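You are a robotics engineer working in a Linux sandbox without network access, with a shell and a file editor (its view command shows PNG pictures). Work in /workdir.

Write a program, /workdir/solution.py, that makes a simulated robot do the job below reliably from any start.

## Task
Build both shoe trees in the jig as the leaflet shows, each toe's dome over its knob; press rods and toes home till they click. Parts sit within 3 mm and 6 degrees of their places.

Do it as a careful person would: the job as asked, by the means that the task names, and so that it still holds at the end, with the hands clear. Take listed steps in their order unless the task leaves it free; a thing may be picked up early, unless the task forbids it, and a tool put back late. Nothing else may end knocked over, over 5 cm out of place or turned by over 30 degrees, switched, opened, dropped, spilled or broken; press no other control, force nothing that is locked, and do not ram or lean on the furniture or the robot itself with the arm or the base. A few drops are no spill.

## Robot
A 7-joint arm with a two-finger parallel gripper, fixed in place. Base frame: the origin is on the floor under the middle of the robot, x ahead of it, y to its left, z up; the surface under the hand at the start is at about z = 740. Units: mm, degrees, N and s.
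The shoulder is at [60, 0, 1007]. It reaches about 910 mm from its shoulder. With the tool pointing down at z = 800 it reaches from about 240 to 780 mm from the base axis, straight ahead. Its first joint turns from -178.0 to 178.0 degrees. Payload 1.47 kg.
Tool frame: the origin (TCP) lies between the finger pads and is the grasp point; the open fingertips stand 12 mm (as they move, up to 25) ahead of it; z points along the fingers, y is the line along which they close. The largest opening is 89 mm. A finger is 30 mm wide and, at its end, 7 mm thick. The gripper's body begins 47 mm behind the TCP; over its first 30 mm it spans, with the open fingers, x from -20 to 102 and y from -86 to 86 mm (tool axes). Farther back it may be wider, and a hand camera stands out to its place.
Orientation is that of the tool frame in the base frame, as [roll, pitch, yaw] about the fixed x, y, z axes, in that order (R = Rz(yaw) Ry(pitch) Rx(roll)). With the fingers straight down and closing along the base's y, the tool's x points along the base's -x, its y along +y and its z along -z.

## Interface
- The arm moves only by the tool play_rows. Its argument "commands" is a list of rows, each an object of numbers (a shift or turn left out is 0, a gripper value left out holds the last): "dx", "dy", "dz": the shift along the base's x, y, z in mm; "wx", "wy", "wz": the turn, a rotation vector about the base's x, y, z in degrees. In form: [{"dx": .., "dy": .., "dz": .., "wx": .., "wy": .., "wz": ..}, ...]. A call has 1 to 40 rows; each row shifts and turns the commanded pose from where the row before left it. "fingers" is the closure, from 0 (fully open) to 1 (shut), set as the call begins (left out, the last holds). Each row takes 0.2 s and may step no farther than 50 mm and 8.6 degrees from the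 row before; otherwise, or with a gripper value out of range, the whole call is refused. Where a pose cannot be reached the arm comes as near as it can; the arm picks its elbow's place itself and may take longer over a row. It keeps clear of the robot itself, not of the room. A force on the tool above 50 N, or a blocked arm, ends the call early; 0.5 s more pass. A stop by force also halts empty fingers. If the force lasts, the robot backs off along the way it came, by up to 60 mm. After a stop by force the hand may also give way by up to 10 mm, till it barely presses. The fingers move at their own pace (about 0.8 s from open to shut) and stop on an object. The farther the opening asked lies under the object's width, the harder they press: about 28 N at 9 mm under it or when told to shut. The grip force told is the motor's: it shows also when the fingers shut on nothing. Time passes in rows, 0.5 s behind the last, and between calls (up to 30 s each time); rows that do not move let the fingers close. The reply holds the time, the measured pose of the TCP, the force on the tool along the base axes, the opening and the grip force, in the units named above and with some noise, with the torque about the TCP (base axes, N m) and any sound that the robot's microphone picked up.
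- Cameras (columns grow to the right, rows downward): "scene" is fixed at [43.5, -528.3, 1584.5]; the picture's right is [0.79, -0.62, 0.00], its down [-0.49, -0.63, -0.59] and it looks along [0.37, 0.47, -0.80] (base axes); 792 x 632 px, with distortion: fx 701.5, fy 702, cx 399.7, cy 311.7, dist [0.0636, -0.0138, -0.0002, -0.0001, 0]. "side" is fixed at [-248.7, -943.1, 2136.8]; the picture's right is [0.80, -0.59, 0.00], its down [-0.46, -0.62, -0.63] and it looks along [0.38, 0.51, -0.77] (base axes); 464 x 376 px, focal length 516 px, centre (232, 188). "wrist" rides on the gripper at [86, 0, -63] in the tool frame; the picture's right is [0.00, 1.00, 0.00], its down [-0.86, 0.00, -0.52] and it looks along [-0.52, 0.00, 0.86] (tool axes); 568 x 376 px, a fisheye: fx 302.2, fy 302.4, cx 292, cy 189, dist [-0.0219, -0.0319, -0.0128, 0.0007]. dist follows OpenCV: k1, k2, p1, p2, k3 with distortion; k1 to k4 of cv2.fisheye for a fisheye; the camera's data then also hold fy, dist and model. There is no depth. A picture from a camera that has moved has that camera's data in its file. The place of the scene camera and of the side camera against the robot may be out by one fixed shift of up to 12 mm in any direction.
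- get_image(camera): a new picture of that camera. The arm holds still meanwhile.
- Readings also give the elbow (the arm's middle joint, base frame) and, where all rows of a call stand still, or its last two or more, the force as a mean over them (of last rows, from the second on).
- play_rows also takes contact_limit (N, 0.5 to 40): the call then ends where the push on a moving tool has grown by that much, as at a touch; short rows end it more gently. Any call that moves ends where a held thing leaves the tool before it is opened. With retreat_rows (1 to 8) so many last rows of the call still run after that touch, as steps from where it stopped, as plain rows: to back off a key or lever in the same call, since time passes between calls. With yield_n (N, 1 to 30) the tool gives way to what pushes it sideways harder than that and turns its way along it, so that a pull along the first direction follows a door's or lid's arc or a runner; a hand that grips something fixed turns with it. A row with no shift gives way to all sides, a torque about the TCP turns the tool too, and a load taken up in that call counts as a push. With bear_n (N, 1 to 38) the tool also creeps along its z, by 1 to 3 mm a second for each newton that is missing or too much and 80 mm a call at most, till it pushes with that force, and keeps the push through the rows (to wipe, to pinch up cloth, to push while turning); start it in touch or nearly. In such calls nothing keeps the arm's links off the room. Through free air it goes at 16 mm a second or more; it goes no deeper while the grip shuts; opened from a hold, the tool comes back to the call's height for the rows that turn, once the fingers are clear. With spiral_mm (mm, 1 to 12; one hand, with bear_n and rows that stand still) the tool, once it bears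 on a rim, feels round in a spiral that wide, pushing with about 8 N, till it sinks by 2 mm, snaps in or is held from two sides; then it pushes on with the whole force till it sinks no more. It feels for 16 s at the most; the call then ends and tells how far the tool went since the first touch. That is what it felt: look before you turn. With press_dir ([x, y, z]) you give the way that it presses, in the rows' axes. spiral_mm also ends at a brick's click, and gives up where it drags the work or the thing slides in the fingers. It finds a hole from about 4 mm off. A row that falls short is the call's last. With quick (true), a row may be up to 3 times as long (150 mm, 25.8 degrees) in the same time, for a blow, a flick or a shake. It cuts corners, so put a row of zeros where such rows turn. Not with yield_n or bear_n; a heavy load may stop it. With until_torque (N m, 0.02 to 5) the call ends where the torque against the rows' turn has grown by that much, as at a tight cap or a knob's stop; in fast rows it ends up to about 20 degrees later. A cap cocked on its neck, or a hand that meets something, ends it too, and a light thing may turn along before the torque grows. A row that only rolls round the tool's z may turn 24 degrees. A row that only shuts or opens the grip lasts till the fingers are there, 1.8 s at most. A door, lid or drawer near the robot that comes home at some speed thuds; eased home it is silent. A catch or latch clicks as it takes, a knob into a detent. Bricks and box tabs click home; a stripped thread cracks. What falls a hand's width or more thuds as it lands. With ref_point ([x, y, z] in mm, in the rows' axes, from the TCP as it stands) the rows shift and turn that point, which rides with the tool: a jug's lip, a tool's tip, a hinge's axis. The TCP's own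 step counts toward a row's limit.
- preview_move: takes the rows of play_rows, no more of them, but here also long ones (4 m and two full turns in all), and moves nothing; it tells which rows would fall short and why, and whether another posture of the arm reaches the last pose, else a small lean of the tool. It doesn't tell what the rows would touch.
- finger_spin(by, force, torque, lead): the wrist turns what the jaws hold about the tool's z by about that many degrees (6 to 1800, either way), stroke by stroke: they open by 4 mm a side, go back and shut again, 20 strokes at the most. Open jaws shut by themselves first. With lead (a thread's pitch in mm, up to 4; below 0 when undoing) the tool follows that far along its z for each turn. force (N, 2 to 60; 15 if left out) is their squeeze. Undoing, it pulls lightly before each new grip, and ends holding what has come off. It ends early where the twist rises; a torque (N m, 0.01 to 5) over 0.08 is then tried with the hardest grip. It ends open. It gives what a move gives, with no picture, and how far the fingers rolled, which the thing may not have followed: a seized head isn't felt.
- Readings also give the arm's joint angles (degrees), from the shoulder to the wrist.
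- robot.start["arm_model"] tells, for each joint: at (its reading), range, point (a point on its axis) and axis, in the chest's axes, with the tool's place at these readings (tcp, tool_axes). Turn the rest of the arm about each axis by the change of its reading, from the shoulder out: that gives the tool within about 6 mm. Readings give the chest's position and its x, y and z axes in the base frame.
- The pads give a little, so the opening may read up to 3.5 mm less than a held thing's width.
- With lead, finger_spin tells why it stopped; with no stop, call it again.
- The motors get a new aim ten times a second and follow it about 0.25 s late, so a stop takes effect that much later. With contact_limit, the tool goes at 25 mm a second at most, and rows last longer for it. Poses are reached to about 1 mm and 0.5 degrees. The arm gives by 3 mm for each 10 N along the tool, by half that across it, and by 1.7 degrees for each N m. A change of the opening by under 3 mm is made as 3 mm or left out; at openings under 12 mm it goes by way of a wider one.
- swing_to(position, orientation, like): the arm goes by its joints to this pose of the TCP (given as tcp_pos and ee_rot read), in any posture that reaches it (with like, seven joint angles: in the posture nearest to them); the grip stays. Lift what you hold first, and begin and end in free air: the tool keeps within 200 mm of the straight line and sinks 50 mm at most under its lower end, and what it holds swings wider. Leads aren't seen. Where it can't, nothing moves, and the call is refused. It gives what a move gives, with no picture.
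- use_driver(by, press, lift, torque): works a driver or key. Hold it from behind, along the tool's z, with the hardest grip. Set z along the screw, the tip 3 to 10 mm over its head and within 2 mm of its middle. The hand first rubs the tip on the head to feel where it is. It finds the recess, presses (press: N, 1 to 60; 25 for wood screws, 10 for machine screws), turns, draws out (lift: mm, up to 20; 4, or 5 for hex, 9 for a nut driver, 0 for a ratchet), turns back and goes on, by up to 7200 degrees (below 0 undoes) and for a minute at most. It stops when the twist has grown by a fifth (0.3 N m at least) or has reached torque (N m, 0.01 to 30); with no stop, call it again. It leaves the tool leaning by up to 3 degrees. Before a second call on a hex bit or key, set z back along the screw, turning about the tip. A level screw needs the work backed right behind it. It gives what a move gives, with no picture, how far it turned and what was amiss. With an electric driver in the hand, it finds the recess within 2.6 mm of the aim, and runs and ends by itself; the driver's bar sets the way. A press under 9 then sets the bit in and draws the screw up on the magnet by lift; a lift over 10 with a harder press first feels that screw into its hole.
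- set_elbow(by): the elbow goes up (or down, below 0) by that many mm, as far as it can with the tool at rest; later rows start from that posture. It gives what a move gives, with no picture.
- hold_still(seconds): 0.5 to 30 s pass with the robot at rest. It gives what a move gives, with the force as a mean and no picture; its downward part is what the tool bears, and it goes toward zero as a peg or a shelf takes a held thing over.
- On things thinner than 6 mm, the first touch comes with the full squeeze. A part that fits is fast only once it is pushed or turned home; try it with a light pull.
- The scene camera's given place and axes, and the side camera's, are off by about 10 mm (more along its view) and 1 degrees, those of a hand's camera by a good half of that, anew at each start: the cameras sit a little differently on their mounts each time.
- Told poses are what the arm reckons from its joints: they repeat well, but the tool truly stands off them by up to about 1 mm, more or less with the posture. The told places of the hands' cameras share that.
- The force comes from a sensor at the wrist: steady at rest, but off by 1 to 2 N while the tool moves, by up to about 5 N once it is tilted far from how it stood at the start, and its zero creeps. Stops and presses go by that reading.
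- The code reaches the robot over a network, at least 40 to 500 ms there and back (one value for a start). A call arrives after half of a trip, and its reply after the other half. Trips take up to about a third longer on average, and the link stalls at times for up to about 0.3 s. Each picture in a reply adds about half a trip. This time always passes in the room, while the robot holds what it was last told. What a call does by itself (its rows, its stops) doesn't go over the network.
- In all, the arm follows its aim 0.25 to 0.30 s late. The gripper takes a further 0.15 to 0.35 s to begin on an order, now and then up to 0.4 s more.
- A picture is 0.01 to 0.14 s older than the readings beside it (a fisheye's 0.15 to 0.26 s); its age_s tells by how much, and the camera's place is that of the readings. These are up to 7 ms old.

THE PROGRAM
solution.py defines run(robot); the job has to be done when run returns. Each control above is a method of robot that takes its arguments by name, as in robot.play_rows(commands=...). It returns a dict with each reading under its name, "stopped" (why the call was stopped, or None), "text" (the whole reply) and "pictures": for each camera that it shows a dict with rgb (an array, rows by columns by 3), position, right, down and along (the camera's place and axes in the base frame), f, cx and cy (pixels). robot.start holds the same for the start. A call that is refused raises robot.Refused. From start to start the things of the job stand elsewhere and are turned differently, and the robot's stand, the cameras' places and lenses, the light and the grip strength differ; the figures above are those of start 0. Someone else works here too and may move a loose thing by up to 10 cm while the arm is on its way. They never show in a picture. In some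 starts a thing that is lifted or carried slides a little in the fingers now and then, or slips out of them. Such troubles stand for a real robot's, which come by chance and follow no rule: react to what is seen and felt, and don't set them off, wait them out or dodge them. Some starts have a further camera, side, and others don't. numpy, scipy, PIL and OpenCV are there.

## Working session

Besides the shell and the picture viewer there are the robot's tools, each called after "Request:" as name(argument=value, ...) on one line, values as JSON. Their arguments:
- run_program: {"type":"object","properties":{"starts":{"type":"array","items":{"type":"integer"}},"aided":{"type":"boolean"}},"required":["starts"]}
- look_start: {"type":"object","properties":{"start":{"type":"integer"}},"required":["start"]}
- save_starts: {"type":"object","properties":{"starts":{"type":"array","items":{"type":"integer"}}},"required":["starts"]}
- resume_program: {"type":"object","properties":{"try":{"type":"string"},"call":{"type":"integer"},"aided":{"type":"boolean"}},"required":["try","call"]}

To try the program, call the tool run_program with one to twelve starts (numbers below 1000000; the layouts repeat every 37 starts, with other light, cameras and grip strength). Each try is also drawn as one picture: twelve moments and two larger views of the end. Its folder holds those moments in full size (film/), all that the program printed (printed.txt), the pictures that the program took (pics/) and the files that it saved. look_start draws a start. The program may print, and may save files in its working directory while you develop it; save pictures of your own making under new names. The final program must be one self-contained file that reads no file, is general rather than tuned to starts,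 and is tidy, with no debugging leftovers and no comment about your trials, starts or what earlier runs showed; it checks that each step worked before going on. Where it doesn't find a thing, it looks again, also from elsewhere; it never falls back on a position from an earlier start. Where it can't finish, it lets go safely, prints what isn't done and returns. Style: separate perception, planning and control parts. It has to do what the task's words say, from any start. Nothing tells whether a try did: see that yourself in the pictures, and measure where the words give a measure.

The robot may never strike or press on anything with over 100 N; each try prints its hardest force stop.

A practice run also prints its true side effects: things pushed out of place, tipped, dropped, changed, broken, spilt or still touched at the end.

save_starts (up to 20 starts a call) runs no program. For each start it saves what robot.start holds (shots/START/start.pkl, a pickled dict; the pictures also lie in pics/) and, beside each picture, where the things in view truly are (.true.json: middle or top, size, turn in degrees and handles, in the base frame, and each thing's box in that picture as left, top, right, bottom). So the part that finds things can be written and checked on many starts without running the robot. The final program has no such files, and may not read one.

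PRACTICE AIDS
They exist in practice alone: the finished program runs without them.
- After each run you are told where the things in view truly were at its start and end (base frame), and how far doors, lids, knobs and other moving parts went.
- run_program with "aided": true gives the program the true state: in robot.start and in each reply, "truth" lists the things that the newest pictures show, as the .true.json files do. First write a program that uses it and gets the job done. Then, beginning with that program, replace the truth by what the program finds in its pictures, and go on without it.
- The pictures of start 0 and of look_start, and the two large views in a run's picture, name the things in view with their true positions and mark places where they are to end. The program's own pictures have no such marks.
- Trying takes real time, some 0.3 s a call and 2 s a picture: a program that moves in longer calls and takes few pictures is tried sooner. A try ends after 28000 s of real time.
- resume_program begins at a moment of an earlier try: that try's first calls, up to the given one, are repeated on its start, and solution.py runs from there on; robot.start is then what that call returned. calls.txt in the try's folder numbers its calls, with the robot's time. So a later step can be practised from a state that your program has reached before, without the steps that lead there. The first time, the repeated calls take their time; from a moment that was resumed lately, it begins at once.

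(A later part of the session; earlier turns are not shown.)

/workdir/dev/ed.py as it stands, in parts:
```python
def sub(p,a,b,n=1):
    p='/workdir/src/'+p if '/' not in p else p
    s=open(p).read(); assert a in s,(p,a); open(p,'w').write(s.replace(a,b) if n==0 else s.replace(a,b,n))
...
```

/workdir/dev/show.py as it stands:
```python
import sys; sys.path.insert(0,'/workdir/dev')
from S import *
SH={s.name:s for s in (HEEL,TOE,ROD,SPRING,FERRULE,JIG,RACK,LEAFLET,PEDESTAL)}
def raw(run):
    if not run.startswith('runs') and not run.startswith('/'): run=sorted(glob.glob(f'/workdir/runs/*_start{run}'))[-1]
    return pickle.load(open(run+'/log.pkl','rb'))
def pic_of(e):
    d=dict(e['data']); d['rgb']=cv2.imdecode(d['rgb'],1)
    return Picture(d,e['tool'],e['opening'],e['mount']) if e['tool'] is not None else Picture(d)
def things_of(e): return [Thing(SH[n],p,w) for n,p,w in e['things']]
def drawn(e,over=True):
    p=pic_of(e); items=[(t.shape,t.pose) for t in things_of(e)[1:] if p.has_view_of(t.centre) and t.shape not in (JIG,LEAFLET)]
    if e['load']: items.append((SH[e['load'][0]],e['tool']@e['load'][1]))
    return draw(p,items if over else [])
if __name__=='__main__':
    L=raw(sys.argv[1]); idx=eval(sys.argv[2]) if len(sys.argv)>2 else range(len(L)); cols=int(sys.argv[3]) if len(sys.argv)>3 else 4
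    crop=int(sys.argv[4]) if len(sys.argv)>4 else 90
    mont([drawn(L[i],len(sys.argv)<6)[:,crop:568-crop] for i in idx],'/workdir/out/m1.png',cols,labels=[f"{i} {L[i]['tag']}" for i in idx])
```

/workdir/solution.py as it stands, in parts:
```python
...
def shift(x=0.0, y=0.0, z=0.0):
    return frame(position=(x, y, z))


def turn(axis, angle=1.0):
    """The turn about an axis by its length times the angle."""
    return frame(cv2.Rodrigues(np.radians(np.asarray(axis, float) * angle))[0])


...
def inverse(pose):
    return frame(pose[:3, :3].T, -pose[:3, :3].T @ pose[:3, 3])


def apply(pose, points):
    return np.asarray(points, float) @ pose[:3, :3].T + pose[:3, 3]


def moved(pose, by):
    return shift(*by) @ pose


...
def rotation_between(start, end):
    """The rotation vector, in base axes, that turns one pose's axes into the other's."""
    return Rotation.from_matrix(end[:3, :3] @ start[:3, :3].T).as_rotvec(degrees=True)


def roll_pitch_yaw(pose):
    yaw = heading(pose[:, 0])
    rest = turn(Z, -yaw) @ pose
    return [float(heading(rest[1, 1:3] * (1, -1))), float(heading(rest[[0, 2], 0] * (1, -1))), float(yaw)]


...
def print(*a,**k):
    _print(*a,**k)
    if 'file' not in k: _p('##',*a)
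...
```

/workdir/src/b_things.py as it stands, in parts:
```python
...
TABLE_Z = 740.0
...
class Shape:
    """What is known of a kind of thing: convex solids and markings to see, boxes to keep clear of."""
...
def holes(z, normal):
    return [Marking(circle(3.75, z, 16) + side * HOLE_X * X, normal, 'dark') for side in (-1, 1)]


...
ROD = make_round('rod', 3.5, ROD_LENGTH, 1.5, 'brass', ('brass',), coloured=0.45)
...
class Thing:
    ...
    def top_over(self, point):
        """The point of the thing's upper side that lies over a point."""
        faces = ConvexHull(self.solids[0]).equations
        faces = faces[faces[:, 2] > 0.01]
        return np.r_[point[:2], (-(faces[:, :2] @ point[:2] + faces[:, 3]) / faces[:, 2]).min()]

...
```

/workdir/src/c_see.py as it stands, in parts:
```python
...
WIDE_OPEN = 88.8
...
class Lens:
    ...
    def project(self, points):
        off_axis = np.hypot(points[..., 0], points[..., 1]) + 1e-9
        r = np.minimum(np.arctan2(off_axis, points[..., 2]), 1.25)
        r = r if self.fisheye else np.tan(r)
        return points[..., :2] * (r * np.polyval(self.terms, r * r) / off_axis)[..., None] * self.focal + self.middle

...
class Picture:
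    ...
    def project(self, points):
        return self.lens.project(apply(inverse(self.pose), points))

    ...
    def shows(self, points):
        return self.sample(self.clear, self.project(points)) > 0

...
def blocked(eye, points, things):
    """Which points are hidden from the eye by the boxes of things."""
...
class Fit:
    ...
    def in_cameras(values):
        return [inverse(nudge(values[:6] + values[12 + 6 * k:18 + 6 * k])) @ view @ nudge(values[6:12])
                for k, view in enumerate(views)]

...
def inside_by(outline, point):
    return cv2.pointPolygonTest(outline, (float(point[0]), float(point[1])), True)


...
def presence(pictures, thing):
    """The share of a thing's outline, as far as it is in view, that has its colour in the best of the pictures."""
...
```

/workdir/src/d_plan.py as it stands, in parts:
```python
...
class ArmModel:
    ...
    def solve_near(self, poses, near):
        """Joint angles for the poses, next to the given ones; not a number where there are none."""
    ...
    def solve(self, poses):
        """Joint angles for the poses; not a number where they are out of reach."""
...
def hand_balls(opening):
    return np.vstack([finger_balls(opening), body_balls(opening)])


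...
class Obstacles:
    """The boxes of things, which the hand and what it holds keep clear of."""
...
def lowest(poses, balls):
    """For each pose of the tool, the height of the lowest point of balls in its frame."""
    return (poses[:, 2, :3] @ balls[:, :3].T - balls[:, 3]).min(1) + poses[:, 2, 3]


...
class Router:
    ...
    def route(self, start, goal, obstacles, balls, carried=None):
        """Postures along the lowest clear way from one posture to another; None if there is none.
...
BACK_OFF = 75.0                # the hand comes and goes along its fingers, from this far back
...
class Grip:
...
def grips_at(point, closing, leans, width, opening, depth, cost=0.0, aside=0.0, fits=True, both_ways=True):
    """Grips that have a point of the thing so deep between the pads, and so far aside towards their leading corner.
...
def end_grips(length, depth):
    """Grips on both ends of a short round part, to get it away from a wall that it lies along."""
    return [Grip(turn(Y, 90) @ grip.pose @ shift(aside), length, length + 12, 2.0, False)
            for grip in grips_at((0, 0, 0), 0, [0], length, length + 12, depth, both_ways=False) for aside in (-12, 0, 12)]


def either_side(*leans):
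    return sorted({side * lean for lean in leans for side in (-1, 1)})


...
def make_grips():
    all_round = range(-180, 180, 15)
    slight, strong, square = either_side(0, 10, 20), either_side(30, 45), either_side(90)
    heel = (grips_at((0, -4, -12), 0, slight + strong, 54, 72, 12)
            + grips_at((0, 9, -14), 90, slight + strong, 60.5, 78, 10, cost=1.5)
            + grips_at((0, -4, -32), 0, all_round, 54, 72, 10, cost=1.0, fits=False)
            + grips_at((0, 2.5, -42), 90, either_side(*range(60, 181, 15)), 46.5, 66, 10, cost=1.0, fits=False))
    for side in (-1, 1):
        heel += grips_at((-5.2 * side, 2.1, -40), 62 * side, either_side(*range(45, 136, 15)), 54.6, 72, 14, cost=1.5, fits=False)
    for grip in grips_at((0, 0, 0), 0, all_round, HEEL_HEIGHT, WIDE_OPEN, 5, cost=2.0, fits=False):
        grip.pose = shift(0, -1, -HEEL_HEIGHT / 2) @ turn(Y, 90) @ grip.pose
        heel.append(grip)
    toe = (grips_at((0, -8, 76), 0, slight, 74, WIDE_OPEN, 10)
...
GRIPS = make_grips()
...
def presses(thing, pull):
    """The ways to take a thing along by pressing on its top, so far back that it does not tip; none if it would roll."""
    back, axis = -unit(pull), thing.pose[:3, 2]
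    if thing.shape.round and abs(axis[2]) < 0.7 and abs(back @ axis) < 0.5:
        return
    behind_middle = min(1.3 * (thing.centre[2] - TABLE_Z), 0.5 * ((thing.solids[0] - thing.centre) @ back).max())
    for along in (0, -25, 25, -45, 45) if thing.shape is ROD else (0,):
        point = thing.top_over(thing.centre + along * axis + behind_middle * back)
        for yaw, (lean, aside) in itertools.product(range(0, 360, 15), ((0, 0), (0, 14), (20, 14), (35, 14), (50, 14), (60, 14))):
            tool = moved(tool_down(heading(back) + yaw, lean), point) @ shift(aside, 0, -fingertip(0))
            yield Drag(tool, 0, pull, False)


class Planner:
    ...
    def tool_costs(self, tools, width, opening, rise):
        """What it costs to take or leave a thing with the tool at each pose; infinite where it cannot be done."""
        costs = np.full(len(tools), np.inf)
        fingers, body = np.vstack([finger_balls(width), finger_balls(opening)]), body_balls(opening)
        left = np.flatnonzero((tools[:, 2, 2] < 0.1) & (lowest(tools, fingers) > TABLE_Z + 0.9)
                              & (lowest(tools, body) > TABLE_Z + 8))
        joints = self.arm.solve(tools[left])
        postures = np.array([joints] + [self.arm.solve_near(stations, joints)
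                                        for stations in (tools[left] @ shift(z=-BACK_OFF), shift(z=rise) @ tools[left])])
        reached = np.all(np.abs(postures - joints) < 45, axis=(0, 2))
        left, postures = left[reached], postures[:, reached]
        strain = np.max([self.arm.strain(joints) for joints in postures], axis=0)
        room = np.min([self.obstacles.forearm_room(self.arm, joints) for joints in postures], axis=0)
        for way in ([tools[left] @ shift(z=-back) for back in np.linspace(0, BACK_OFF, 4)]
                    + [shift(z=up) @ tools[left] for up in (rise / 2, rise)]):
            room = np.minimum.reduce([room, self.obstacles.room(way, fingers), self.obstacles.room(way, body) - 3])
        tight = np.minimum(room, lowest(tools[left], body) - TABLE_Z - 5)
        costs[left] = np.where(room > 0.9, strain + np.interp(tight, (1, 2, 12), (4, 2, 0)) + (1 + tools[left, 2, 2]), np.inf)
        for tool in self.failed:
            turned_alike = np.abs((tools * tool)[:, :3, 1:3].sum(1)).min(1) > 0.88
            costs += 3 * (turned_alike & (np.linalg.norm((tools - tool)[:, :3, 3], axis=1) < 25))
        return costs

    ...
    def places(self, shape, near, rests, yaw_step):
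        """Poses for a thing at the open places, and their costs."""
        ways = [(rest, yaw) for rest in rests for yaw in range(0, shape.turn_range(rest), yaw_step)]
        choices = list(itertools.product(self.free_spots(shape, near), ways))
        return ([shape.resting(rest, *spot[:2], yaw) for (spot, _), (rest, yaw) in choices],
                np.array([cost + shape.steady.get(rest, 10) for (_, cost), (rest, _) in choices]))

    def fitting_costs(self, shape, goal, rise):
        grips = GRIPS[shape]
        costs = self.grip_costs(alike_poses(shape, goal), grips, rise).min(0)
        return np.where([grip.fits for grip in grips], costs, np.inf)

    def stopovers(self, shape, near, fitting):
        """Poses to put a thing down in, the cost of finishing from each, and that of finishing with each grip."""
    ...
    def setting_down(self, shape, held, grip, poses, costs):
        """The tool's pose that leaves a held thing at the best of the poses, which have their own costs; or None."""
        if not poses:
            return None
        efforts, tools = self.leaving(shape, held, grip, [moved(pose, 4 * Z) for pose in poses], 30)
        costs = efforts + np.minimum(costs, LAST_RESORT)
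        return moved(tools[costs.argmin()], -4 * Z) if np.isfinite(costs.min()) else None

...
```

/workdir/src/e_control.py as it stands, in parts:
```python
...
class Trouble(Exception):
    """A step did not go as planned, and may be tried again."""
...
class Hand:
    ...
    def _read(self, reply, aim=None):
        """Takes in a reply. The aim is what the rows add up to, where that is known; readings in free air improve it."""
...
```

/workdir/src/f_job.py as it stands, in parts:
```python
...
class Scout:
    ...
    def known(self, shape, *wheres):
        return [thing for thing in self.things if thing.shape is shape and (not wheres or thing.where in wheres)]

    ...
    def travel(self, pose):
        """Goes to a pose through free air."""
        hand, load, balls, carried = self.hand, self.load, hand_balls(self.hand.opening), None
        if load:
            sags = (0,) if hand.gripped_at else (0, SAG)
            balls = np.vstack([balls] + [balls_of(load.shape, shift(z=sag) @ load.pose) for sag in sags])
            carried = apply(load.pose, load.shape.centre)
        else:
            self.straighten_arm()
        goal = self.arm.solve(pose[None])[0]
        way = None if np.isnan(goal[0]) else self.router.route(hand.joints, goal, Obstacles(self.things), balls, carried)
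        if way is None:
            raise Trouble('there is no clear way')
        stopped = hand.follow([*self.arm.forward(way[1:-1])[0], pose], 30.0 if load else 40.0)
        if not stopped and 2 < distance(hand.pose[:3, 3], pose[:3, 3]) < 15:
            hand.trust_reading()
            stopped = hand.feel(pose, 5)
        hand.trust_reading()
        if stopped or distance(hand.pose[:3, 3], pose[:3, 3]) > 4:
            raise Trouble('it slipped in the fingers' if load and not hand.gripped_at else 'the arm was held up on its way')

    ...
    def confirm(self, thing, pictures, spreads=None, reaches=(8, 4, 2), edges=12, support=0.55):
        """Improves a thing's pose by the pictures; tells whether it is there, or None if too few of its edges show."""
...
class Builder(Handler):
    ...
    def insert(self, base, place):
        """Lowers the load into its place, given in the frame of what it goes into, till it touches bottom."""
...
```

```bash
cd /workdir && cat dev/t_refind.py && cat dev/build.py && cat dev/log.py && cat dev/audit.py && cat dev/ed.py && ls tries 2>/dev/null | tail -5; ls
```

```text
# replays the searches after each drop of the drop harness
import sys,re; sys.path.insert(0,'/workdir/dev')
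from show import *
from _sol import PARTS
st=pickle.load(open(sorted(glob.glob('/workdir/shots/*/start.pkl'))[0],'rb'))
class R: start=st
def truths(e): tr=e['truth']; return tr['things'] if isinstance(tr,dict) else tr or []
for run in sys.argv[1:]:
    L=raw(run); seen=set()
    for line in open(run+'/trace.txt'):
        m=re.search(r'LANDED (\w+) .* pics (\d+) (\d+)',line)
        if not m or m[2] in seen: continue
        seen.add(m[2]); a=int(m[2]); w=Scout(R); e=L[a]; w.things=things_of(e); w.table=e['table']; w.jig=w.known(JIG)[0]
        shape=SH[m[1]]; w.missing=lambda s,n=len(w.known(shape))+1: n-len(w.known(s)) if s is shape else 0
        old=list(w.things); t0=time.time()
        for g in ([a,a+1],range(a+2,a+7)):
            if w.missing(shape)>0 and g[-1]<int(m[3]): w.take_stock([pic_of(L[i]) for i in g])
        T=[t for i in range(a,min(a+7,len(L))) for t in truths(L[i]) if m[1] in t['name'].replace('spring ferrule','ferrule')]
        for th in [t for t in w.things if not any(t is o for o in old)] or [None]:
            if th is None: print(run[5:],a,m[1],'NONE'); continue
            t=min(T,key=lambda t:distance(t['centre'],th.centre))
            print(run[5:],a,th.shape.name,th.where,'err',(th.centre-t['centre']).round(1),'z %.0f'%(th.centre[2]-740),'tilt',round(angle_between(th.pose[:3,2],Z)),t.get('tilt'),'%.1fs'%(time.time()-t0))
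import glob,sys
def source(extra=None,parts=None):
    s=''.join(open(f).read() for f in sorted(glob.glob('/workdir/src/?_*.py')) if parts is None or f.split('/')[-1][0] in parts)
    return s+('\n\n'+open(extra).read() if extra else '')
if __name__=='__main__':
    open('/workdir/solution.py','w').write(source(sys.argv[1] if len(sys.argv)>1 else None))
import pickle as _pk, sys as _sys, time as _tm
np.set_printoptions(suppress=True,precision=1,linewidth=220)
_LOG=[]; _W={}; _OUT=open('trace.txt','w',buffering=1)
def _p(*a): print(f"{_W['w'].hand.reply['t']:.0f}" if 'w' in _W and hasattr(_W['w'],'hand') else '',*a,file=_OUT)
_print=print
def print(*a,**k):
    _print(*a,**k)
    if 'file' not in k: _p('##',*a)
def _stack():
    f=_sys._getframe(2); n=[]
    while f:
        if f.f_code.co_name[0] not in '_<' and f.f_code.co_name!='run': n.append(f.f_code.co_name)
        if f.f_code.co_name=='run': break
        f=f.f_back
    return n
def _wrap(c,n,after=None,before=None):
    o=getattr(c,n) if c else globals()[n]
    def _f(*a,**k):
        if before: before(*a,**k)
        try: r=o(*a,**k)
        except Trouble as e:
            if n in('travel',): _p('  !travel',e,a[1][:3,3],a[1][:3,2].round(2))
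            raise
        if after: after(r,*a,**k)
        return r
    setattr(c,n,_f) if c else globals().__setitem__(n,_f)
_wrap(Scout,'__init__',before=lambda s,r:_W.update(w=s))
_gi=None
def _pic(r,h,camera='wrist'):
    w=_W['w']; d=_W['last']; tr=d.get('truth'); d=dict(d['pictures'][camera]); d['rgb']=cv2.imencode('.png',np.asarray(d['rgb']))[1]
    _LOG.append(dict(tag='<'.join(_stack()[:3]),t=h.reply['t'],data=d,tool=h.pose if camera=='wrist' else None,opening=h.opening,mount=h.mount_error,truth=tr,table=w.table,
        things=[(t.shape.name,t.pose,t.where) for t in w.things],load=w.load and (w.load.shape.name,w.load.pose)))
    if tr and w.load:
        c=apply(h.pose@w.load.pose,w.load.shape.centre); T=tr['things'] if isinstance(tr,dict) else tr
        T=[t for t in T if w.load.shape.name in t['name'].replace('spring ferrule','ferrule')]
        if T:
            t=min(T,key=lambda t:distance(t['centre'],c)); _p('   truth-est(tool)',(np.array(t['centre'])-c)@h.pose[:3,:3],'tilt',t.get('tilt'),round(angle_between((h.pose@w.load.pose)[:3,2],Z),1))
def _picb(h,camera='wrist'):
    if not hasattr(h.robot,'_patched'):
        class R:
            _patched=1
            def __init__(s,r): s.r=r
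            def __getattr__(s,n): return getattr(s.r,n)
            def get_image(s,**k): _W['last']=s.r.get_image(**k); return _W['last']
        h.robot=R(h.robot)
_wrap(Hand,'picture',_pic,_picb)
def _rows(r,h,steps,**k):
    st=_stack(); rp=h.reply
    if r or rp.get('heard') or 'press' in st[:1] or 'set_opening' in st[:1] and k.get('fingers')==1:
        _p('  ','<'.join([s for s in st if s not in('line','follow')][:2]),h.pose[:3,3],'F',h.force,'w',h.opening,(r or '').replace("the force on the tool changed by as much as was asked; the commanded pose now lies on the row's line, as far along as the tool got",'TOUCH')[:150],rp.get('heard',''),h.joints.round() if r and 'blocked' in r else '')
_wrap(Hand,'rows',_rows)
_wrap(Hand,'swing',lambda r,h,*a:_p('   swing',r,h.joints.round()) if not r else None)
def _ref(r,pictures,shape,*a,**k):
    st=_stack()
    if st[0] in('confirm','inspect','measure_load'): _p(f'  #{len(_LOG)-1}','<'.join(st[:2]),shape.name,r[1].values,round(r[1].support,2),r[1].sought)
_wrap(None,'refine',_ref)
_wrap(None,'explain',lambda r,*a:_p('   explain',r[0].shape.name,r[0].centre,r[0].pose[2,:3].round(1),round(r[1],2)) if r[1]>0.3 else None)
_wrap(None,'calibrate',lambda r,*a:_p('cal',r[2].values[:6],round(r[2].support,2)))
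_wrap(Scout,'travel')
_wrap(Handler,'approach',before=lambda w,th,tr:_p('approach',th.shape.name,th.centre,'cost',round(tr.cost,1),'final',tr.final,'w',tr.grip.width,'z',tr.tool[:3,2].round(1)))
_wrap(Handler,'put_down',before=lambda w,tool:_p('put_down',(tool@w.load.pose)[:3,3],(tool@w.load.pose)[2,:3].round(1),'z',tool[:3,2].round(1)))
def _ins(r,w,base,place): _p(' inserted',(inverse(base.pose@place)@w.load_pose())[:3,3],'w',w.hand.opening,'tilt',round(angle_between(w.load_pose()[:3,2],Z),1))
_wrap(Builder,'insert',_ins)
_run=run
def run(robot):
    t0=_tm.process_time()
    try: _run(robot)
    finally:
        _p('END cpu',round(_tm.process_time()-t0)); _pk.dump(_LOG,open('log.pkl','wb'))
_wrap(Handler,'drag',before=lambda w,th:_p('drag',th.shape.name,th.centre))
# where the program's picture of the table differs from the truth, and what else happened in each run
import sys,re; sys.path.insert(0,'/workdir/dev')
from show import *
NM={'heel block':'heel','toe block':'toe','brass rod':'rod','coil spring':'spring','spring ferrule':'ferrule','rod holder':'rack'}
for run in sys.argv[1:]:
    L=raw(run); out=[]; told=set(); final={}
    for i,e in enumerate(L):
        tr=e['truth']; T=(tr['things'] if isinstance(tr,dict) else tr) or []
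        if i<11: continue
        K=things_of(e)
        for t in T:
            n=NM.get(t['name'])
            if not n or n=='rack': continue
            c=np.array(t['centre'])
            if e['load'] and e['load'][0]==n and distance(apply(e['tool']@e['load'][1],SH[n].centre),c)<25: continue
            if e['tag'].startswith('take') and distance(e['tool'][:3,3],c)<60: continue
            ks=[k for k in K if k.shape.name==n]
            if not ks: continue
            k=min(ks,key=lambda k:distance(k.centre,c)); d=distance(k.centre,c); dt=abs(angle_between(k.pose[:3,2],Z)-t.get('tilt',0)); dt=min(dt,abs(180-dt)) if k.shape.round else dt
            if k.where=='built in': bad=distance(k.centre[:2],c[:2])>(9.5 if n=="heel" else 4) or dt>2.5 and n!='ferrule' or abs(k.centre[2]-c[2])>5
            else: bad=d>9 or dt>8
            key=(n,tuple((c/8).round()))
            if bad and key not in told: told.add(key); out.append(f"   #{i} t={e['t']:.0f} {n} true {c} tilt {t.get('tilt')} vs {k.where} d={d:.0f} {e['tag'][:22]}")
    tr=open(sorted(glob.glob(f'/workdir/runs/*_start{run}'))[-1]+'/trace.txt').read().splitlines() if not run.startswith('runs') else open(run+'/trace.txt').read().splitlines()
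    n_ins=sum('inspect<insert' in l for l in tr)//2
    odd=[l[:150] for l in tr if '##' in l or 'blocked' in l or 'its limit' in l or 'swing False' in l or ' drag ' in l or 'fell short' in l or 'travel<' in l and 'left the tool' not in l]
    print(run,'insert looks',n_ins,'put_downs',sum(' put_down [' in l for l in tr)); print('\n'.join(out[:8]+['   '+l for l in odd if 'Both' not in l]))
def sub(p,a,b,n=1):
    p='/workdir/src/'+p if '/' not in p else p
    s=open(p).read(); assert a in s,(p,a); open(p,'w').write(s.replace(a,b) if n==0 else s.replace(a,b,n))
def between(p,a,b,new):
    p='/workdir/src/'+p if '/' not in p else p
    s=open(p).read(); i=s.index(a); j=s.index(b,i) if b else len(s); open(p,'w').write(s[:i]+new+s[j:])
dev
out
pics
runs
shots
solution.py
src
start0
```

```bash
cd /workdir && python3 dev/build.py && awk 'length>120 {print FILENAME":"FNR": "length}' src/*.py | wc -l; awk 'length>125 {print FILENAME":"FNR": "length}' src/*.py; python3 -m pyflakes solution.py 2>&1 | head; python3 - <<'E'
import ast,collections,re
s=open('/workdir/solution.py').read()
t=ast.parse(s)
names=collections.Counter(re.findall(r'[A-Za-z_]\w*',s))
defs=set()
for n in ast.walk(t):
    if isinstance(n,(ast.FunctionDef,ast.ClassDef)): defs.add(n.name)
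    if isinstance(n,ast.Name) and isinstance(n.ctx,ast.Store): defs.add(n.id)
    if isinstance(n,ast.Attribute) and isinstance(n.ctx,ast.Store): defs.add(n.attr)
    if isinstance(n,ast.arg): defs.add(n.arg)
print([d for d in defs if names[d]<2])
# unused locals / args per function
for f in ast.walk(t):
    if isinstance(f,ast.FunctionDef):
        st={n.id for n in ast.walk(f) if isinstance(n,ast.Name) and isinstance(n.ctx,ast.Store)}|{a.arg for a in f.args.args}
        ld={n.id for n in ast.walk(f) if isinstance(n,ast.Name) and isinstance(n.ctx,ast.Load)}
        u=st-ld-{'_','self'}
        if u: print(f.name,u)
attrs={n.attr for n in ast.walk(t) if isinstance(n,ast.Attribute) and isinstance(n.ctx,ast.Store)}-{n.attr for n in ast.walk(t) if isinstance(n,ast.Attribute) and isinstance(n.ctx,ast.Load)}
print(attrs)
E
```

```text
45
src/c_see.py:111: 128
src/c_see.py:258: 131
src/c_see.py:421: 133
src/c_see.py:449: 128
src/d_plan.py:235: 128
src/d_plan.py:304: 130
src/d_plan.py:315: 143
src/d_plan.py:333: 128
src/d_plan.py:395: 130
src/d_plan.py:424: 126
src/d_plan.py:513: 128
src/e_control.py:124: 130
src/f_job.py:117: 129
src/f_job.py:439: 126
python3.13: No module named pyflakes
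['run', '__post_init__']
set()
```

```bash
cd /workdir && cp -r src /tmp/src_bak4 && cp solution.py /tmp/sol_before_tidy.py && awk 'length>120 {print FILENAME":"FNR": "$0}' src/*.py | sed 's/^src\///'
```

```text
b_things.py:109:     return Shape('heel', [(body, 'wood'), (knob, 'brass')], [((-27, -21, -70), (27, 26, 0)), ((-7, 26, -21), (7, 40, -7))],
b_things.py:194:         return [(self.pose @ shift(*np.add(low, high) / 2), np.subtract(high, low) / 2) for low, high in self.shape.boxes]
c_see.py:111:     """Sorts pixels by their colour against that of the table top, the bluest large surface; that takes out the light's tint."""
c_see.py:228:     pixels, ahead, inside = (picture.lens.project(apply(in_camera, p)) for p in (points, points + 0.2 * directions, insides))
c_see.py:258:         return at[-1] + np.concatenate([np.sum((picture.lens.project(apply(pose, match.points)) - match.pixels) * match.normals, 1)
c_see.py:262:         matches = [match_edges(picture, shape, pose, reach, others) for picture, pose in zip(pictures, in_cameras(values))]
c_see.py:282:     stripes = stripes[picture.shows(points) & ~blocked(picture.eye, points.reshape(-1, 3), others).reshape(stripes.shape)]
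c_see.py:311:     spreads = np.r_[10, 10, 10, 1, 1, 1, 30, 30, 1.0, 0.05, 0.05, 10, np.tile([0.3, 0.3, 0.3, 0.04, 0.04, 0.04], len(views))]
c_see.py:421:         if slant < 62 and inside_by(outline, spot) > -25 and any(0.3 * shape.coloured < area / shape.area < 3.5 for shape in shapes):
c_see.py:426:     """The thing, resting on a level or propped up from it, that best accounts for a patch; and how well, from 0 to 1."""
c_see.py:449:         trials += [judged(*trial[1:], views, (20, 12, 8, 4, 2), True) for trial in best[-2:] if trial[1] not in (FERRULE, RACK)]
d_plan.py:53:             steps = (slopes @ np.linalg.solve(slopes.swapaxes(1, 2) @ slopes + 1e-4 * np.eye(6), error[..., None]))[..., 0]
d_plan.py:75:         """The centres of balls of 48 mm radius that fill the arm from its elbow to its wrist; both bulge to one side."""
d_plan.py:79:         centres += [wrist - back * along - out * across for back, out in ((0, 35), (0, 66), (45, 66), (90, 52), (130, 25))]
d_plan.py:109:         balls += [(0, side * (inner + 28), tip - 60, 13), (0, side * (inner / 2 + 40), -80, 14), (0, side * 50, -165, 14)]
d_plan.py:181:         poses = np.array([moved(pose, (height - pose[2, 3]) * Z + pull * inward) for pull in (0, 20, 45, 80, 130, -40, -90)])
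d_plan.py:187:         """Postures that take a point of the tool's frame straight across the table, as low as the things on it allow."""
d_plan.py:209:             needed = [room[end] - 2 + np.linalg.norm(poses[:, :3, 3] - poses[end, :3, 3], axis=1) / 10 for end in (0, -1)]
d_plan.py:217:         A thing that is carried, given by its centre in the tool frame, goes straight and low, so that it cannot fall far.
d_plan.py:235:                 way = np.vstack([np.linspace(a, b, 2 + int(np.abs(a - b).max() / 1.5)) for a, b in zip(stations, stations[1:])])
d_plan.py:283:             for grip in grips_at((0, 0, 0), 0, [0], length, length + 12, depth, both_ways=False) for aside in (-12, 0, 12)]
d_plan.py:304:         heel += grips_at((-5.2 * side, 2.1, -40), 62 * side, either_side(*range(45, 136, 15)), 54.6, 72, 14, cost=1.5, fits=False)
d_plan.py:315:         rolled = grips_at((0, -7, 35), roll, either_side(*range(45, 136, 15)), 77, WIDE_OPEN, 9 + abs(roll) / 6, 1 + abs(roll) / 8, fits=False)
d_plan.py:333:         ferrule += grips_at((0, 0, 0), 0, either_side(lean), 16, 28 - 4 * (aside < 0), depth, lean / 40, aside, both_ways=False)
d_plan.py:388:     """The ways to take a thing along by pressing on its top, so far back that it does not tip; none if it would roll."""
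d_plan.py:395:         for yaw, (lean, aside) in itertools.product(range(0, 360, 15), ((0, 0), (0, 14), (20, 14), (35, 14), (50, 14), (60, 14))):
d_plan.py:415:                                         for stations in (tools[left] @ shift(z=-BACK_OFF), shift(z=rise) @ tools[left])])
d_plan.py:424:         costs[left] = np.where(room > 0.9, strain + np.interp(tight, (1, 2, 12), (4, 2, 0)) + (1 + tools[left, 2, 2]), np.inf)
d_plan.py:440:         """Open places on the table within easy reach, each with a cost for a long way there and for the table's edge."""
d_plan.py:509:         return self.setting_down(shape, held, grip, *self.stopovers(shape, near, self.fitting_costs(shape, goal, rise))[:2])
d_plan.py:513:         return self.setting_down(shape, held, grip, *self.places(shape, near, shape.rests if shape.round else shape.steady, 30))
d_plan.py:519:         costs = self.tool_costs(tools, 0, 0, 20) + [np.linalg.norm(rotation_between(tool, other)) / 90 for other in tools]
e_control.py:37:         """Takes in a reply. The aim is what the rows add up to, where that is known; readings in free air improve it."""
e_control.py:44:         if self.gripped_at and ('left the tool' in str(reply.get('stopped')) or abs(self.opening - self.gripped_at) > 2.5):
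e_control.py:68:         effort = np.cumsum([0] + [max(np.linalg.norm(s[:3]) / stride, np.linalg.norm(s[3:]) / swing) + 1e-6 for s in steps])
e_control.py:124:             self._read(self.robot.swing_to(position=pose[:3, 3].tolist(), orientation=roll_pitch_yaw(pose), like=joints.tolist()))
f_job.py:80:         way = None if np.isnan(goal[0]) else self.router.route(hand.joints, goal, Obstacles(self.things), balls, carried)
f_job.py:89:             raise Trouble('it slipped in the fingers' if load and not hand.gripped_at else 'the arm was held up on its way')
f_job.py:117:         return self.views([looking_at(apply(self.jig.pose, (x, -ahead, 0)), away + yaw, 30, 440) for x in range(-400, 401, 200)])
f_job.py:139:         spots = [(*apply(shift(*shoulder) @ turn(Z, away + yaw), (500, 0, 0))[:2], TABLE_Z) for yaw in (0, 45, -45, 90, -90)]
f_job.py:207:             doubted = any(other.shape is thing.shape and distance(other.centre, thing.centre) < 6 for other in self.doubted)
f_job.py:229:         return [thing for thing in self.things if thing not in before and thing.where == 'loose' and thing.shape in PARTS]
f_job.py:234:         return presence(pictures, thing) > 0.15 and bool(self.confirm(thing, pictures, spreads, (5, 3, 2), support=support))
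f_job.py:403:             plans = [(plan, thing) for thing in things if (plan := self.planner(thing).transfer(thing, lift, goal, rise))]
f_job.py:439:             return moved(base.pose @ place @ inverse(load.pose), height * Z + along * np.cross(closing, Z) + across * closing)
```

```bash
cd /workdir && cat > /tmp/tidy.py <<'E'
import sys; sys.path.insert(0,'/workdir/dev')
from ed import sub
B,C,D,E,F='b_things.py','c_see.py','d_plan.py','e_control.py','f_job.py'
sub(B,"""    return Shape('heel', [(body, 'wood'), (knob, 'brass')], [((-27, -21, -70), (27, 26, 0)), ((-7, 26, -21), (7, 40, -7))],
                 holes(0, Z), ('wood', 'brass'), rests, steady, rocking=4.0)""",
"""    boxes = [((-27, -21, -70), (27, 26, 0)), ((-7, 26, -21), (7, 40, -7))]
    return Shape('heel', [(body, 'wood'), (knob, 'brass')], boxes, holes(0, Z), ('wood', 'brass'), rests, steady,
                 rocking=4.0)""")
sub(B,"np.subtract(high, low) / 2) for low, high in self.shape.boxes]","np.subtract(high, low) / 2)\n                for low, high in self.shape.boxes]")
sub(C,'"""Sorts pixels by their colour against that of the table top, the bluest large surface; that takes out the light\'s tint."""',
 '"""Sorts pixels by their colour against the table top, the bluest large surface; that takes out the light\'s tint."""')
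sub(C,"(picture.lens.project(apply(in_camera, p)) for p in (points, points + 0.2 * directions, insides))",
 "(picture.lens.project(apply(in_camera, p))\n                             for p in (points, points + 0.2 * directions, insides))")
sub(C,"""        return at[-1] + np.concatenate([np.sum((picture.lens.project(apply(pose, match.points)) - match.pixels) * match.normals, 1)
                                        for picture, pose, match in zip(pictures, in_cameras(at), matches)])""",
"""        offsets = [np.sum((picture.lens.project(apply(pose, match.points)) - match.pixels) * match.normals, 1)
                   for picture, pose, match in zip(pictures, in_cameras(at), matches)]
        return at[-1] + np.concatenate(offsets)""")
sub(C,"reach, others) for picture, pose in zip(pictures, in_cameras(values))]","reach, others)\n                   for picture, pose in zip(pictures, in_cameras(values))]")
sub(C,"""    stripes = stripes[picture.shows(points) & ~blocked(picture.eye, points.reshape(-1, 3), others).reshape(stripes.shape)]""",
"""    hidden = blocked(picture.eye, points.reshape(-1, 3), others).reshape(stripes.shape)
    stripes = stripes[picture.shows(points) & ~hidden]""")
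sub(C,"""    spreads = np.r_[10, 10, 10, 1, 1, 1, 30, 30, 1.0, 0.05, 0.05, 10, np.tile([0.3, 0.3, 0.3, 0.04, 0.04, 0.04], len(views))]""",
"""    of_mount, of_jig = [10, 10, 10, 1, 1, 1], [30, 30, 1.0, 0.05, 0.05, 10]
    of_each_view = [0.3, 0.3, 0.3, 0.04, 0.04, 0.04]
    spreads = np.r_[of_mount, of_jig, of_each_view * len(views)]""")
sub(C,"""        if slant < 62 and inside_by(outline, spot) > -25 and any(0.3 * shape.coloured < area / shape.area < 3.5 for shape in shapes):""",
"""        of_size = any(0.3 * shape.coloured < area / shape.area < 3.5 for shape in shapes)
        if of_size and slant < 62 and inside_by(outline, spot) > -25:""")
sub(C,'"""The thing, resting on a level or propped up from it, that best accounts for a patch; and how well, from 0 to 1."""',
 '"""The thing, on a level or propped up from it, that best accounts for a patch; and how well, from 0 to 1."""')
sub(C,"(20, 12, 8, 4, 2), True) for trial in best[-2:] if","(20, 12, 8, 4, 2), propped=True)\n                   for trial in best[-2:] if")
sub(D,"""            steps = (slopes @ np.linalg.solve(slopes.swapaxes(1, 2) @ slopes + 1e-4 * np.eye(6), error[..., None]))[..., 0]""",
"""            damped = slopes.swapaxes(1, 2) @ slopes + 1e-4 * np.eye(6)
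            steps = (slopes @ np.linalg.solve(damped, error[..., None]))[..., 0]""")
sub(D,'"""The centres of balls of 48 mm radius that fill the arm from its elbow to its wrist; both bulge to one side."""',
 '"""The centres of balls of 48 mm radius that fill the arm from elbow to wrist; both bulge to one side."""')
sub(D,"out * across for back, out in","out * across\n                    for back, out in")
sub(D,"""        balls += [(0, side * (inner + 28), tip - 60, 13), (0, side * (inner / 2 + 40), -80, 14), (0, side * 50, -165, 14)]
        balls += [(0, side * y, -67, 20) for y in (9, 28)] + [(0, side * 22, -100, 30)]""",
"""        balls += [(0, side * (inner + 28), tip - 60, 13), (0, side * (inner / 2 + 40), -80, 14)]
        balls += [(0, side * 50, -165, 14), (0, side * 9, -67, 20), (0, side * 28, -67, 20), (0, side * 22, -100, 30)]""")
sub(D,"pull * inward) for pull in","pull * inward)\n                          for pull in")
sub(D,'"""Postures that take a point of the tool\'s frame straight across the table, as low as the things on it allow."""',
 '"""Postures that take a point of the tool\'s frame straight across the table, as low as things allow."""')
sub(D,"axis=1) / 10 for end in (0, -1)]","axis=1) / 10\n                      for end in (0, -1)]")
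sub(D,"A thing that is carried, given by its centre in the tool frame, goes straight and low, so that it cannot fall far.",
 "A carried thing, given by its centre in the tool frame, goes straight and low, so that it cannot fall far.")
sub(D,".max() / 1.5)) for a, b in",".max() / 1.5))\n                                 for a, b in")
sub(D,"""    return [Grip(turn(Y, 90) @ grip.pose @ shift(aside), length, length + 12, 2.0, False)
            for grip in grips_at((0, 0, 0), 0, [0], length, length + 12, depth, both_ways=False) for aside in (-12, 0, 12)]""",
"""    across, = grips_at((0, 0, 0), 0, [0], length, length + 12, depth, both_ways=False)
    return [Grip(turn(Y, 90) @ across.pose @ shift(aside), length, length + 12, 2.0, False) for aside in (-12, 0, 12)]""")
sub(D,"""    slight, strong, square = either_side(0, 10, 20), either_side(30, 45), either_side(90)
""","""    slight, strong, square = either_side(0, 10, 20), either_side(30, 45), either_side(90)
    sideways = either_side(*range(45, 136, 15))
""")
sub(D,"62 * side, either_side(*range(45, 136, 15)),","62 * side, sideways,")
sub(D,"roll, either_side(*range(45, 136, 15)), 77, WIDE_OPEN, 9 + abs(roll) / 6, 1 + abs(roll) / 8, fits=False)","roll, sideways, 77, WIDE_OPEN, 9 + abs(roll) / 6, 1 + abs(roll) / 8, fits=False)")
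sub(D,"""        ferrule += grips_at((0, 0, 0), 0, either_side(lean), 16, 28 - 4 * (aside < 0), depth, lean / 40, aside, both_ways=False)""",
"""        opening = 24 if aside < 0 else 28
        ferrule += grips_at((0, 0, 0), 0, either_side(lean), 16, opening, depth, lean / 40, aside, both_ways=False)""")
sub(D,'"""The ways to take a thing along by pressing on its top, so far back that it does not tip; none if it would roll."""',
 '"""The ways to take a thing along by pressing on its top, too far back to tip it; none if it would roll."""')
sub(D,"""    for along in (0, -25, 25, -45, 45) if thing.shape is ROD else (0,):
        point = thing.top_over(thing.centre + along * axis + behind_middle * back)
        for yaw, (lean, aside) in itertools.product(range(0, 360, 15), ((0, 0), (0, 14), (20, 14), (35, 14), (50, 14), (60, 14))):""",
"""    stances = (0, 0), (0, 14), (20, 14), (35, 14), (50, 14), (60, 14)
    for along in (0, -25, 25, -45, 45) if thing.shape is ROD else (0,):
        point = thing.top_over(thing.centre + along * axis + behind_middle * back)
        for yaw, (lean, aside) in itertools.product(range(0, 360, 15), stances):""")
sub(D,"""        postures = np.array([joints] + [self.arm.solve_near(stations, joints)
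                                        for stations in (tools[left] @ shift(z=-BACK_OFF), shift(z=rise) @ tools[left])])""",
"""        backed, lifted = tools[left] @ shift(z=-BACK_OFF), shift(z=rise) @ tools[left]
        postures = np.array([joints, self.arm.solve_near(backed, joints), self.arm.solve_near(lifted, joints)])""")
sub(D,"""        tight = np.minimum(room, lowest(tools[left], body) - TABLE_Z - 5)
        costs[left] = np.where(room > 0.9, strain + np.interp(tight, (1, 2, 12), (4, 2, 0)) + (1 + tools[left, 2, 2]), np.inf)""",
"""        tightness = np.interp(np.minimum(room, lowest(tools[left], body) - TABLE_Z - 5), (1, 2, 12), (4, 2, 0))
        costs[left] = np.where(room > 0.9, strain + tightness + (1 + tools[left, 2, 2]), np.inf)""")
sub(D,'"""Open places on the table within easy reach, each with a cost for a long way there and for the table\'s edge."""',
 '"""Open places on the table within easy reach, each with a cost for the way there and the table\'s edge."""')
sub(D,"""        return self.setting_down(shape, held, grip, *self.stopovers(shape, near, self.fitting_costs(shape, goal, rise))[:2])""",
"""        poses, costs, _ = self.stopovers(shape, near, self.fitting_costs(shape, goal, rise))
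        return self.setting_down(shape, held, grip, poses, costs)""")
sub(D,"""        return self.setting_down(shape, held, grip, *self.places(shape, near, shape.rests if shape.round else shape.steady, 30))""",
"""        poses, costs = self.places(shape, near, shape.rests if shape.round else shape.steady, 30)
        return self.setting_down(shape, held, grip, poses, costs)""")
sub(D,"""        costs = self.tool_costs(tools, 0, 0, 20) + [np.linalg.norm(rotation_between(tool, other)) / 90 for other in tools]""",
"""        costs = self.tool_costs(tools, 0, 0, 20)
        costs += [np.linalg.norm(rotation_between(tool, other)) / 90 for other in tools]""")
sub(E,'"""Takes in a reply. The aim is what the rows add up to, where that is known; readings in free air improve it."""',
 '"""Takes in a reply. The aim is what the rows add up to, where that is known."""')
sub(E,"""        if self.gripped_at and ('left the tool' in str(reply.get('stopped')) or abs(self.opening - self.gripped_at) > 2.5):""",
"""        lost = 'left the tool' in str(reply.get('stopped'))
        if self.gripped_at and (lost or abs(self.opening - self.gripped_at) > 2.5):""")
sub(E,"/ swing) + 1e-6 for s in steps])","/ swing) + 1e-6\n                                  for s in steps])")
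sub(E,"""            self._read(self.robot.swing_to(position=pose[:3, 3].tolist(), orientation=roll_pitch_yaw(pose), like=joints.tolist()))""",
"""            self._read(self.robot.swing_to(position=pose[:3, 3].tolist(), orientation=roll_pitch_yaw(pose),
                                           like=joints.tolist()))""")
sub(F,"""        goal = self.arm.solve(pose[None])[0]
        way = None if np.isnan(goal[0]) else self.router.route(hand.joints, goal, Obstacles(self.things), balls, carried)""",
"""        goal, obstacles = self.arm.solve(pose[None])[0], Obstacles(self.things)
        way = None if np.isnan(goal[0]) else self.router.route(hand.joints, goal, obstacles, balls, carried)""")
sub(F,"""            raise Trouble('it slipped in the fingers' if load and not hand.gripped_at else 'the arm was held up on its way')""",
"""            slipped = load and not hand.gripped_at
            raise Trouble('it slipped in the fingers' if slipped else 'the arm was held up on its way')""")
sub(F,"30, 440) for x in range(-400, 401, 200)])","30, 440)\n                           for x in range(-400, 401, 200)])")
sub(F,"[:2], TABLE_Z) for yaw in (0, 45,","[:2], TABLE_Z)\n                 for yaw in (0, 45,")
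sub(F,"thing.centre) < 6 for other in self.doubted)","thing.centre) < 6\n                          for other in self.doubted)")
sub(F,"return [thing for thing in self.things if thing not in before","return [thing for thing in self.things\n                if thing not in before")
sub(F,"""        return presence(pictures, thing) > 0.15 and bool(self.confirm(""","""        return (presence(pictures, thing) > 0.15
                and bool(self.confirm(""")
sub(F,"(5, 3, 2), support=support))\n","(5, 3, 2), support=support)))\n")
sub(F,"for thing in things if (plan := ","for thing in things\n                     if (plan := ")
sub(F,"""            return moved(base.pose @ place @ inverse(load.pose), height * Z + along * np.cross(closing, Z) + across * closing)""",
"""            offset = height * Z + along * np.cross(closing, Z) + across * closing
            return moved(base.pose @ place @ inverse(load.pose), offset)""")
E
python3 /tmp/tidy.py && python3 dev/build.py && awk 'length>120 {print FILENAME":"FNR": "$0}' src/*.py; python3 - <<'E'
import importlib.util,numpy as np
def load(p,n):
    import sys
    s=importlib.util.spec_from_file_location(n,p); m=importlib.util.module_from_spec(s); sys.modules[n]=m; s.loader.exec_module(m); return m
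a,b=load('/tmp/sol_before_tidy.py','a'),load('/workdir/solution.py','b')
for (sa,ga),(sb,gb) in zip(a.GRIPS.items(),b.GRIPS.items()):
    print(sa.name,len(ga),len(gb),all(np.allclose(x.pose,y.pose) and (x.width,x.opening,x.cost,x.fits)==(y.width,y.opening,y.cost,y.fits) for x,y in zip(ga,gb)))
print(np.allclose(a.hand_balls(30),b.hand_balls(30)))
E
ls -la solution.py
```

```text
heel 220 220 True
toe 194 194 True
rod 24 24 True
spring 18 18 True
ferrule 16 16 True
True
-rw-r--r-- 1 agent agent 104810 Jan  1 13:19 solution.py
```

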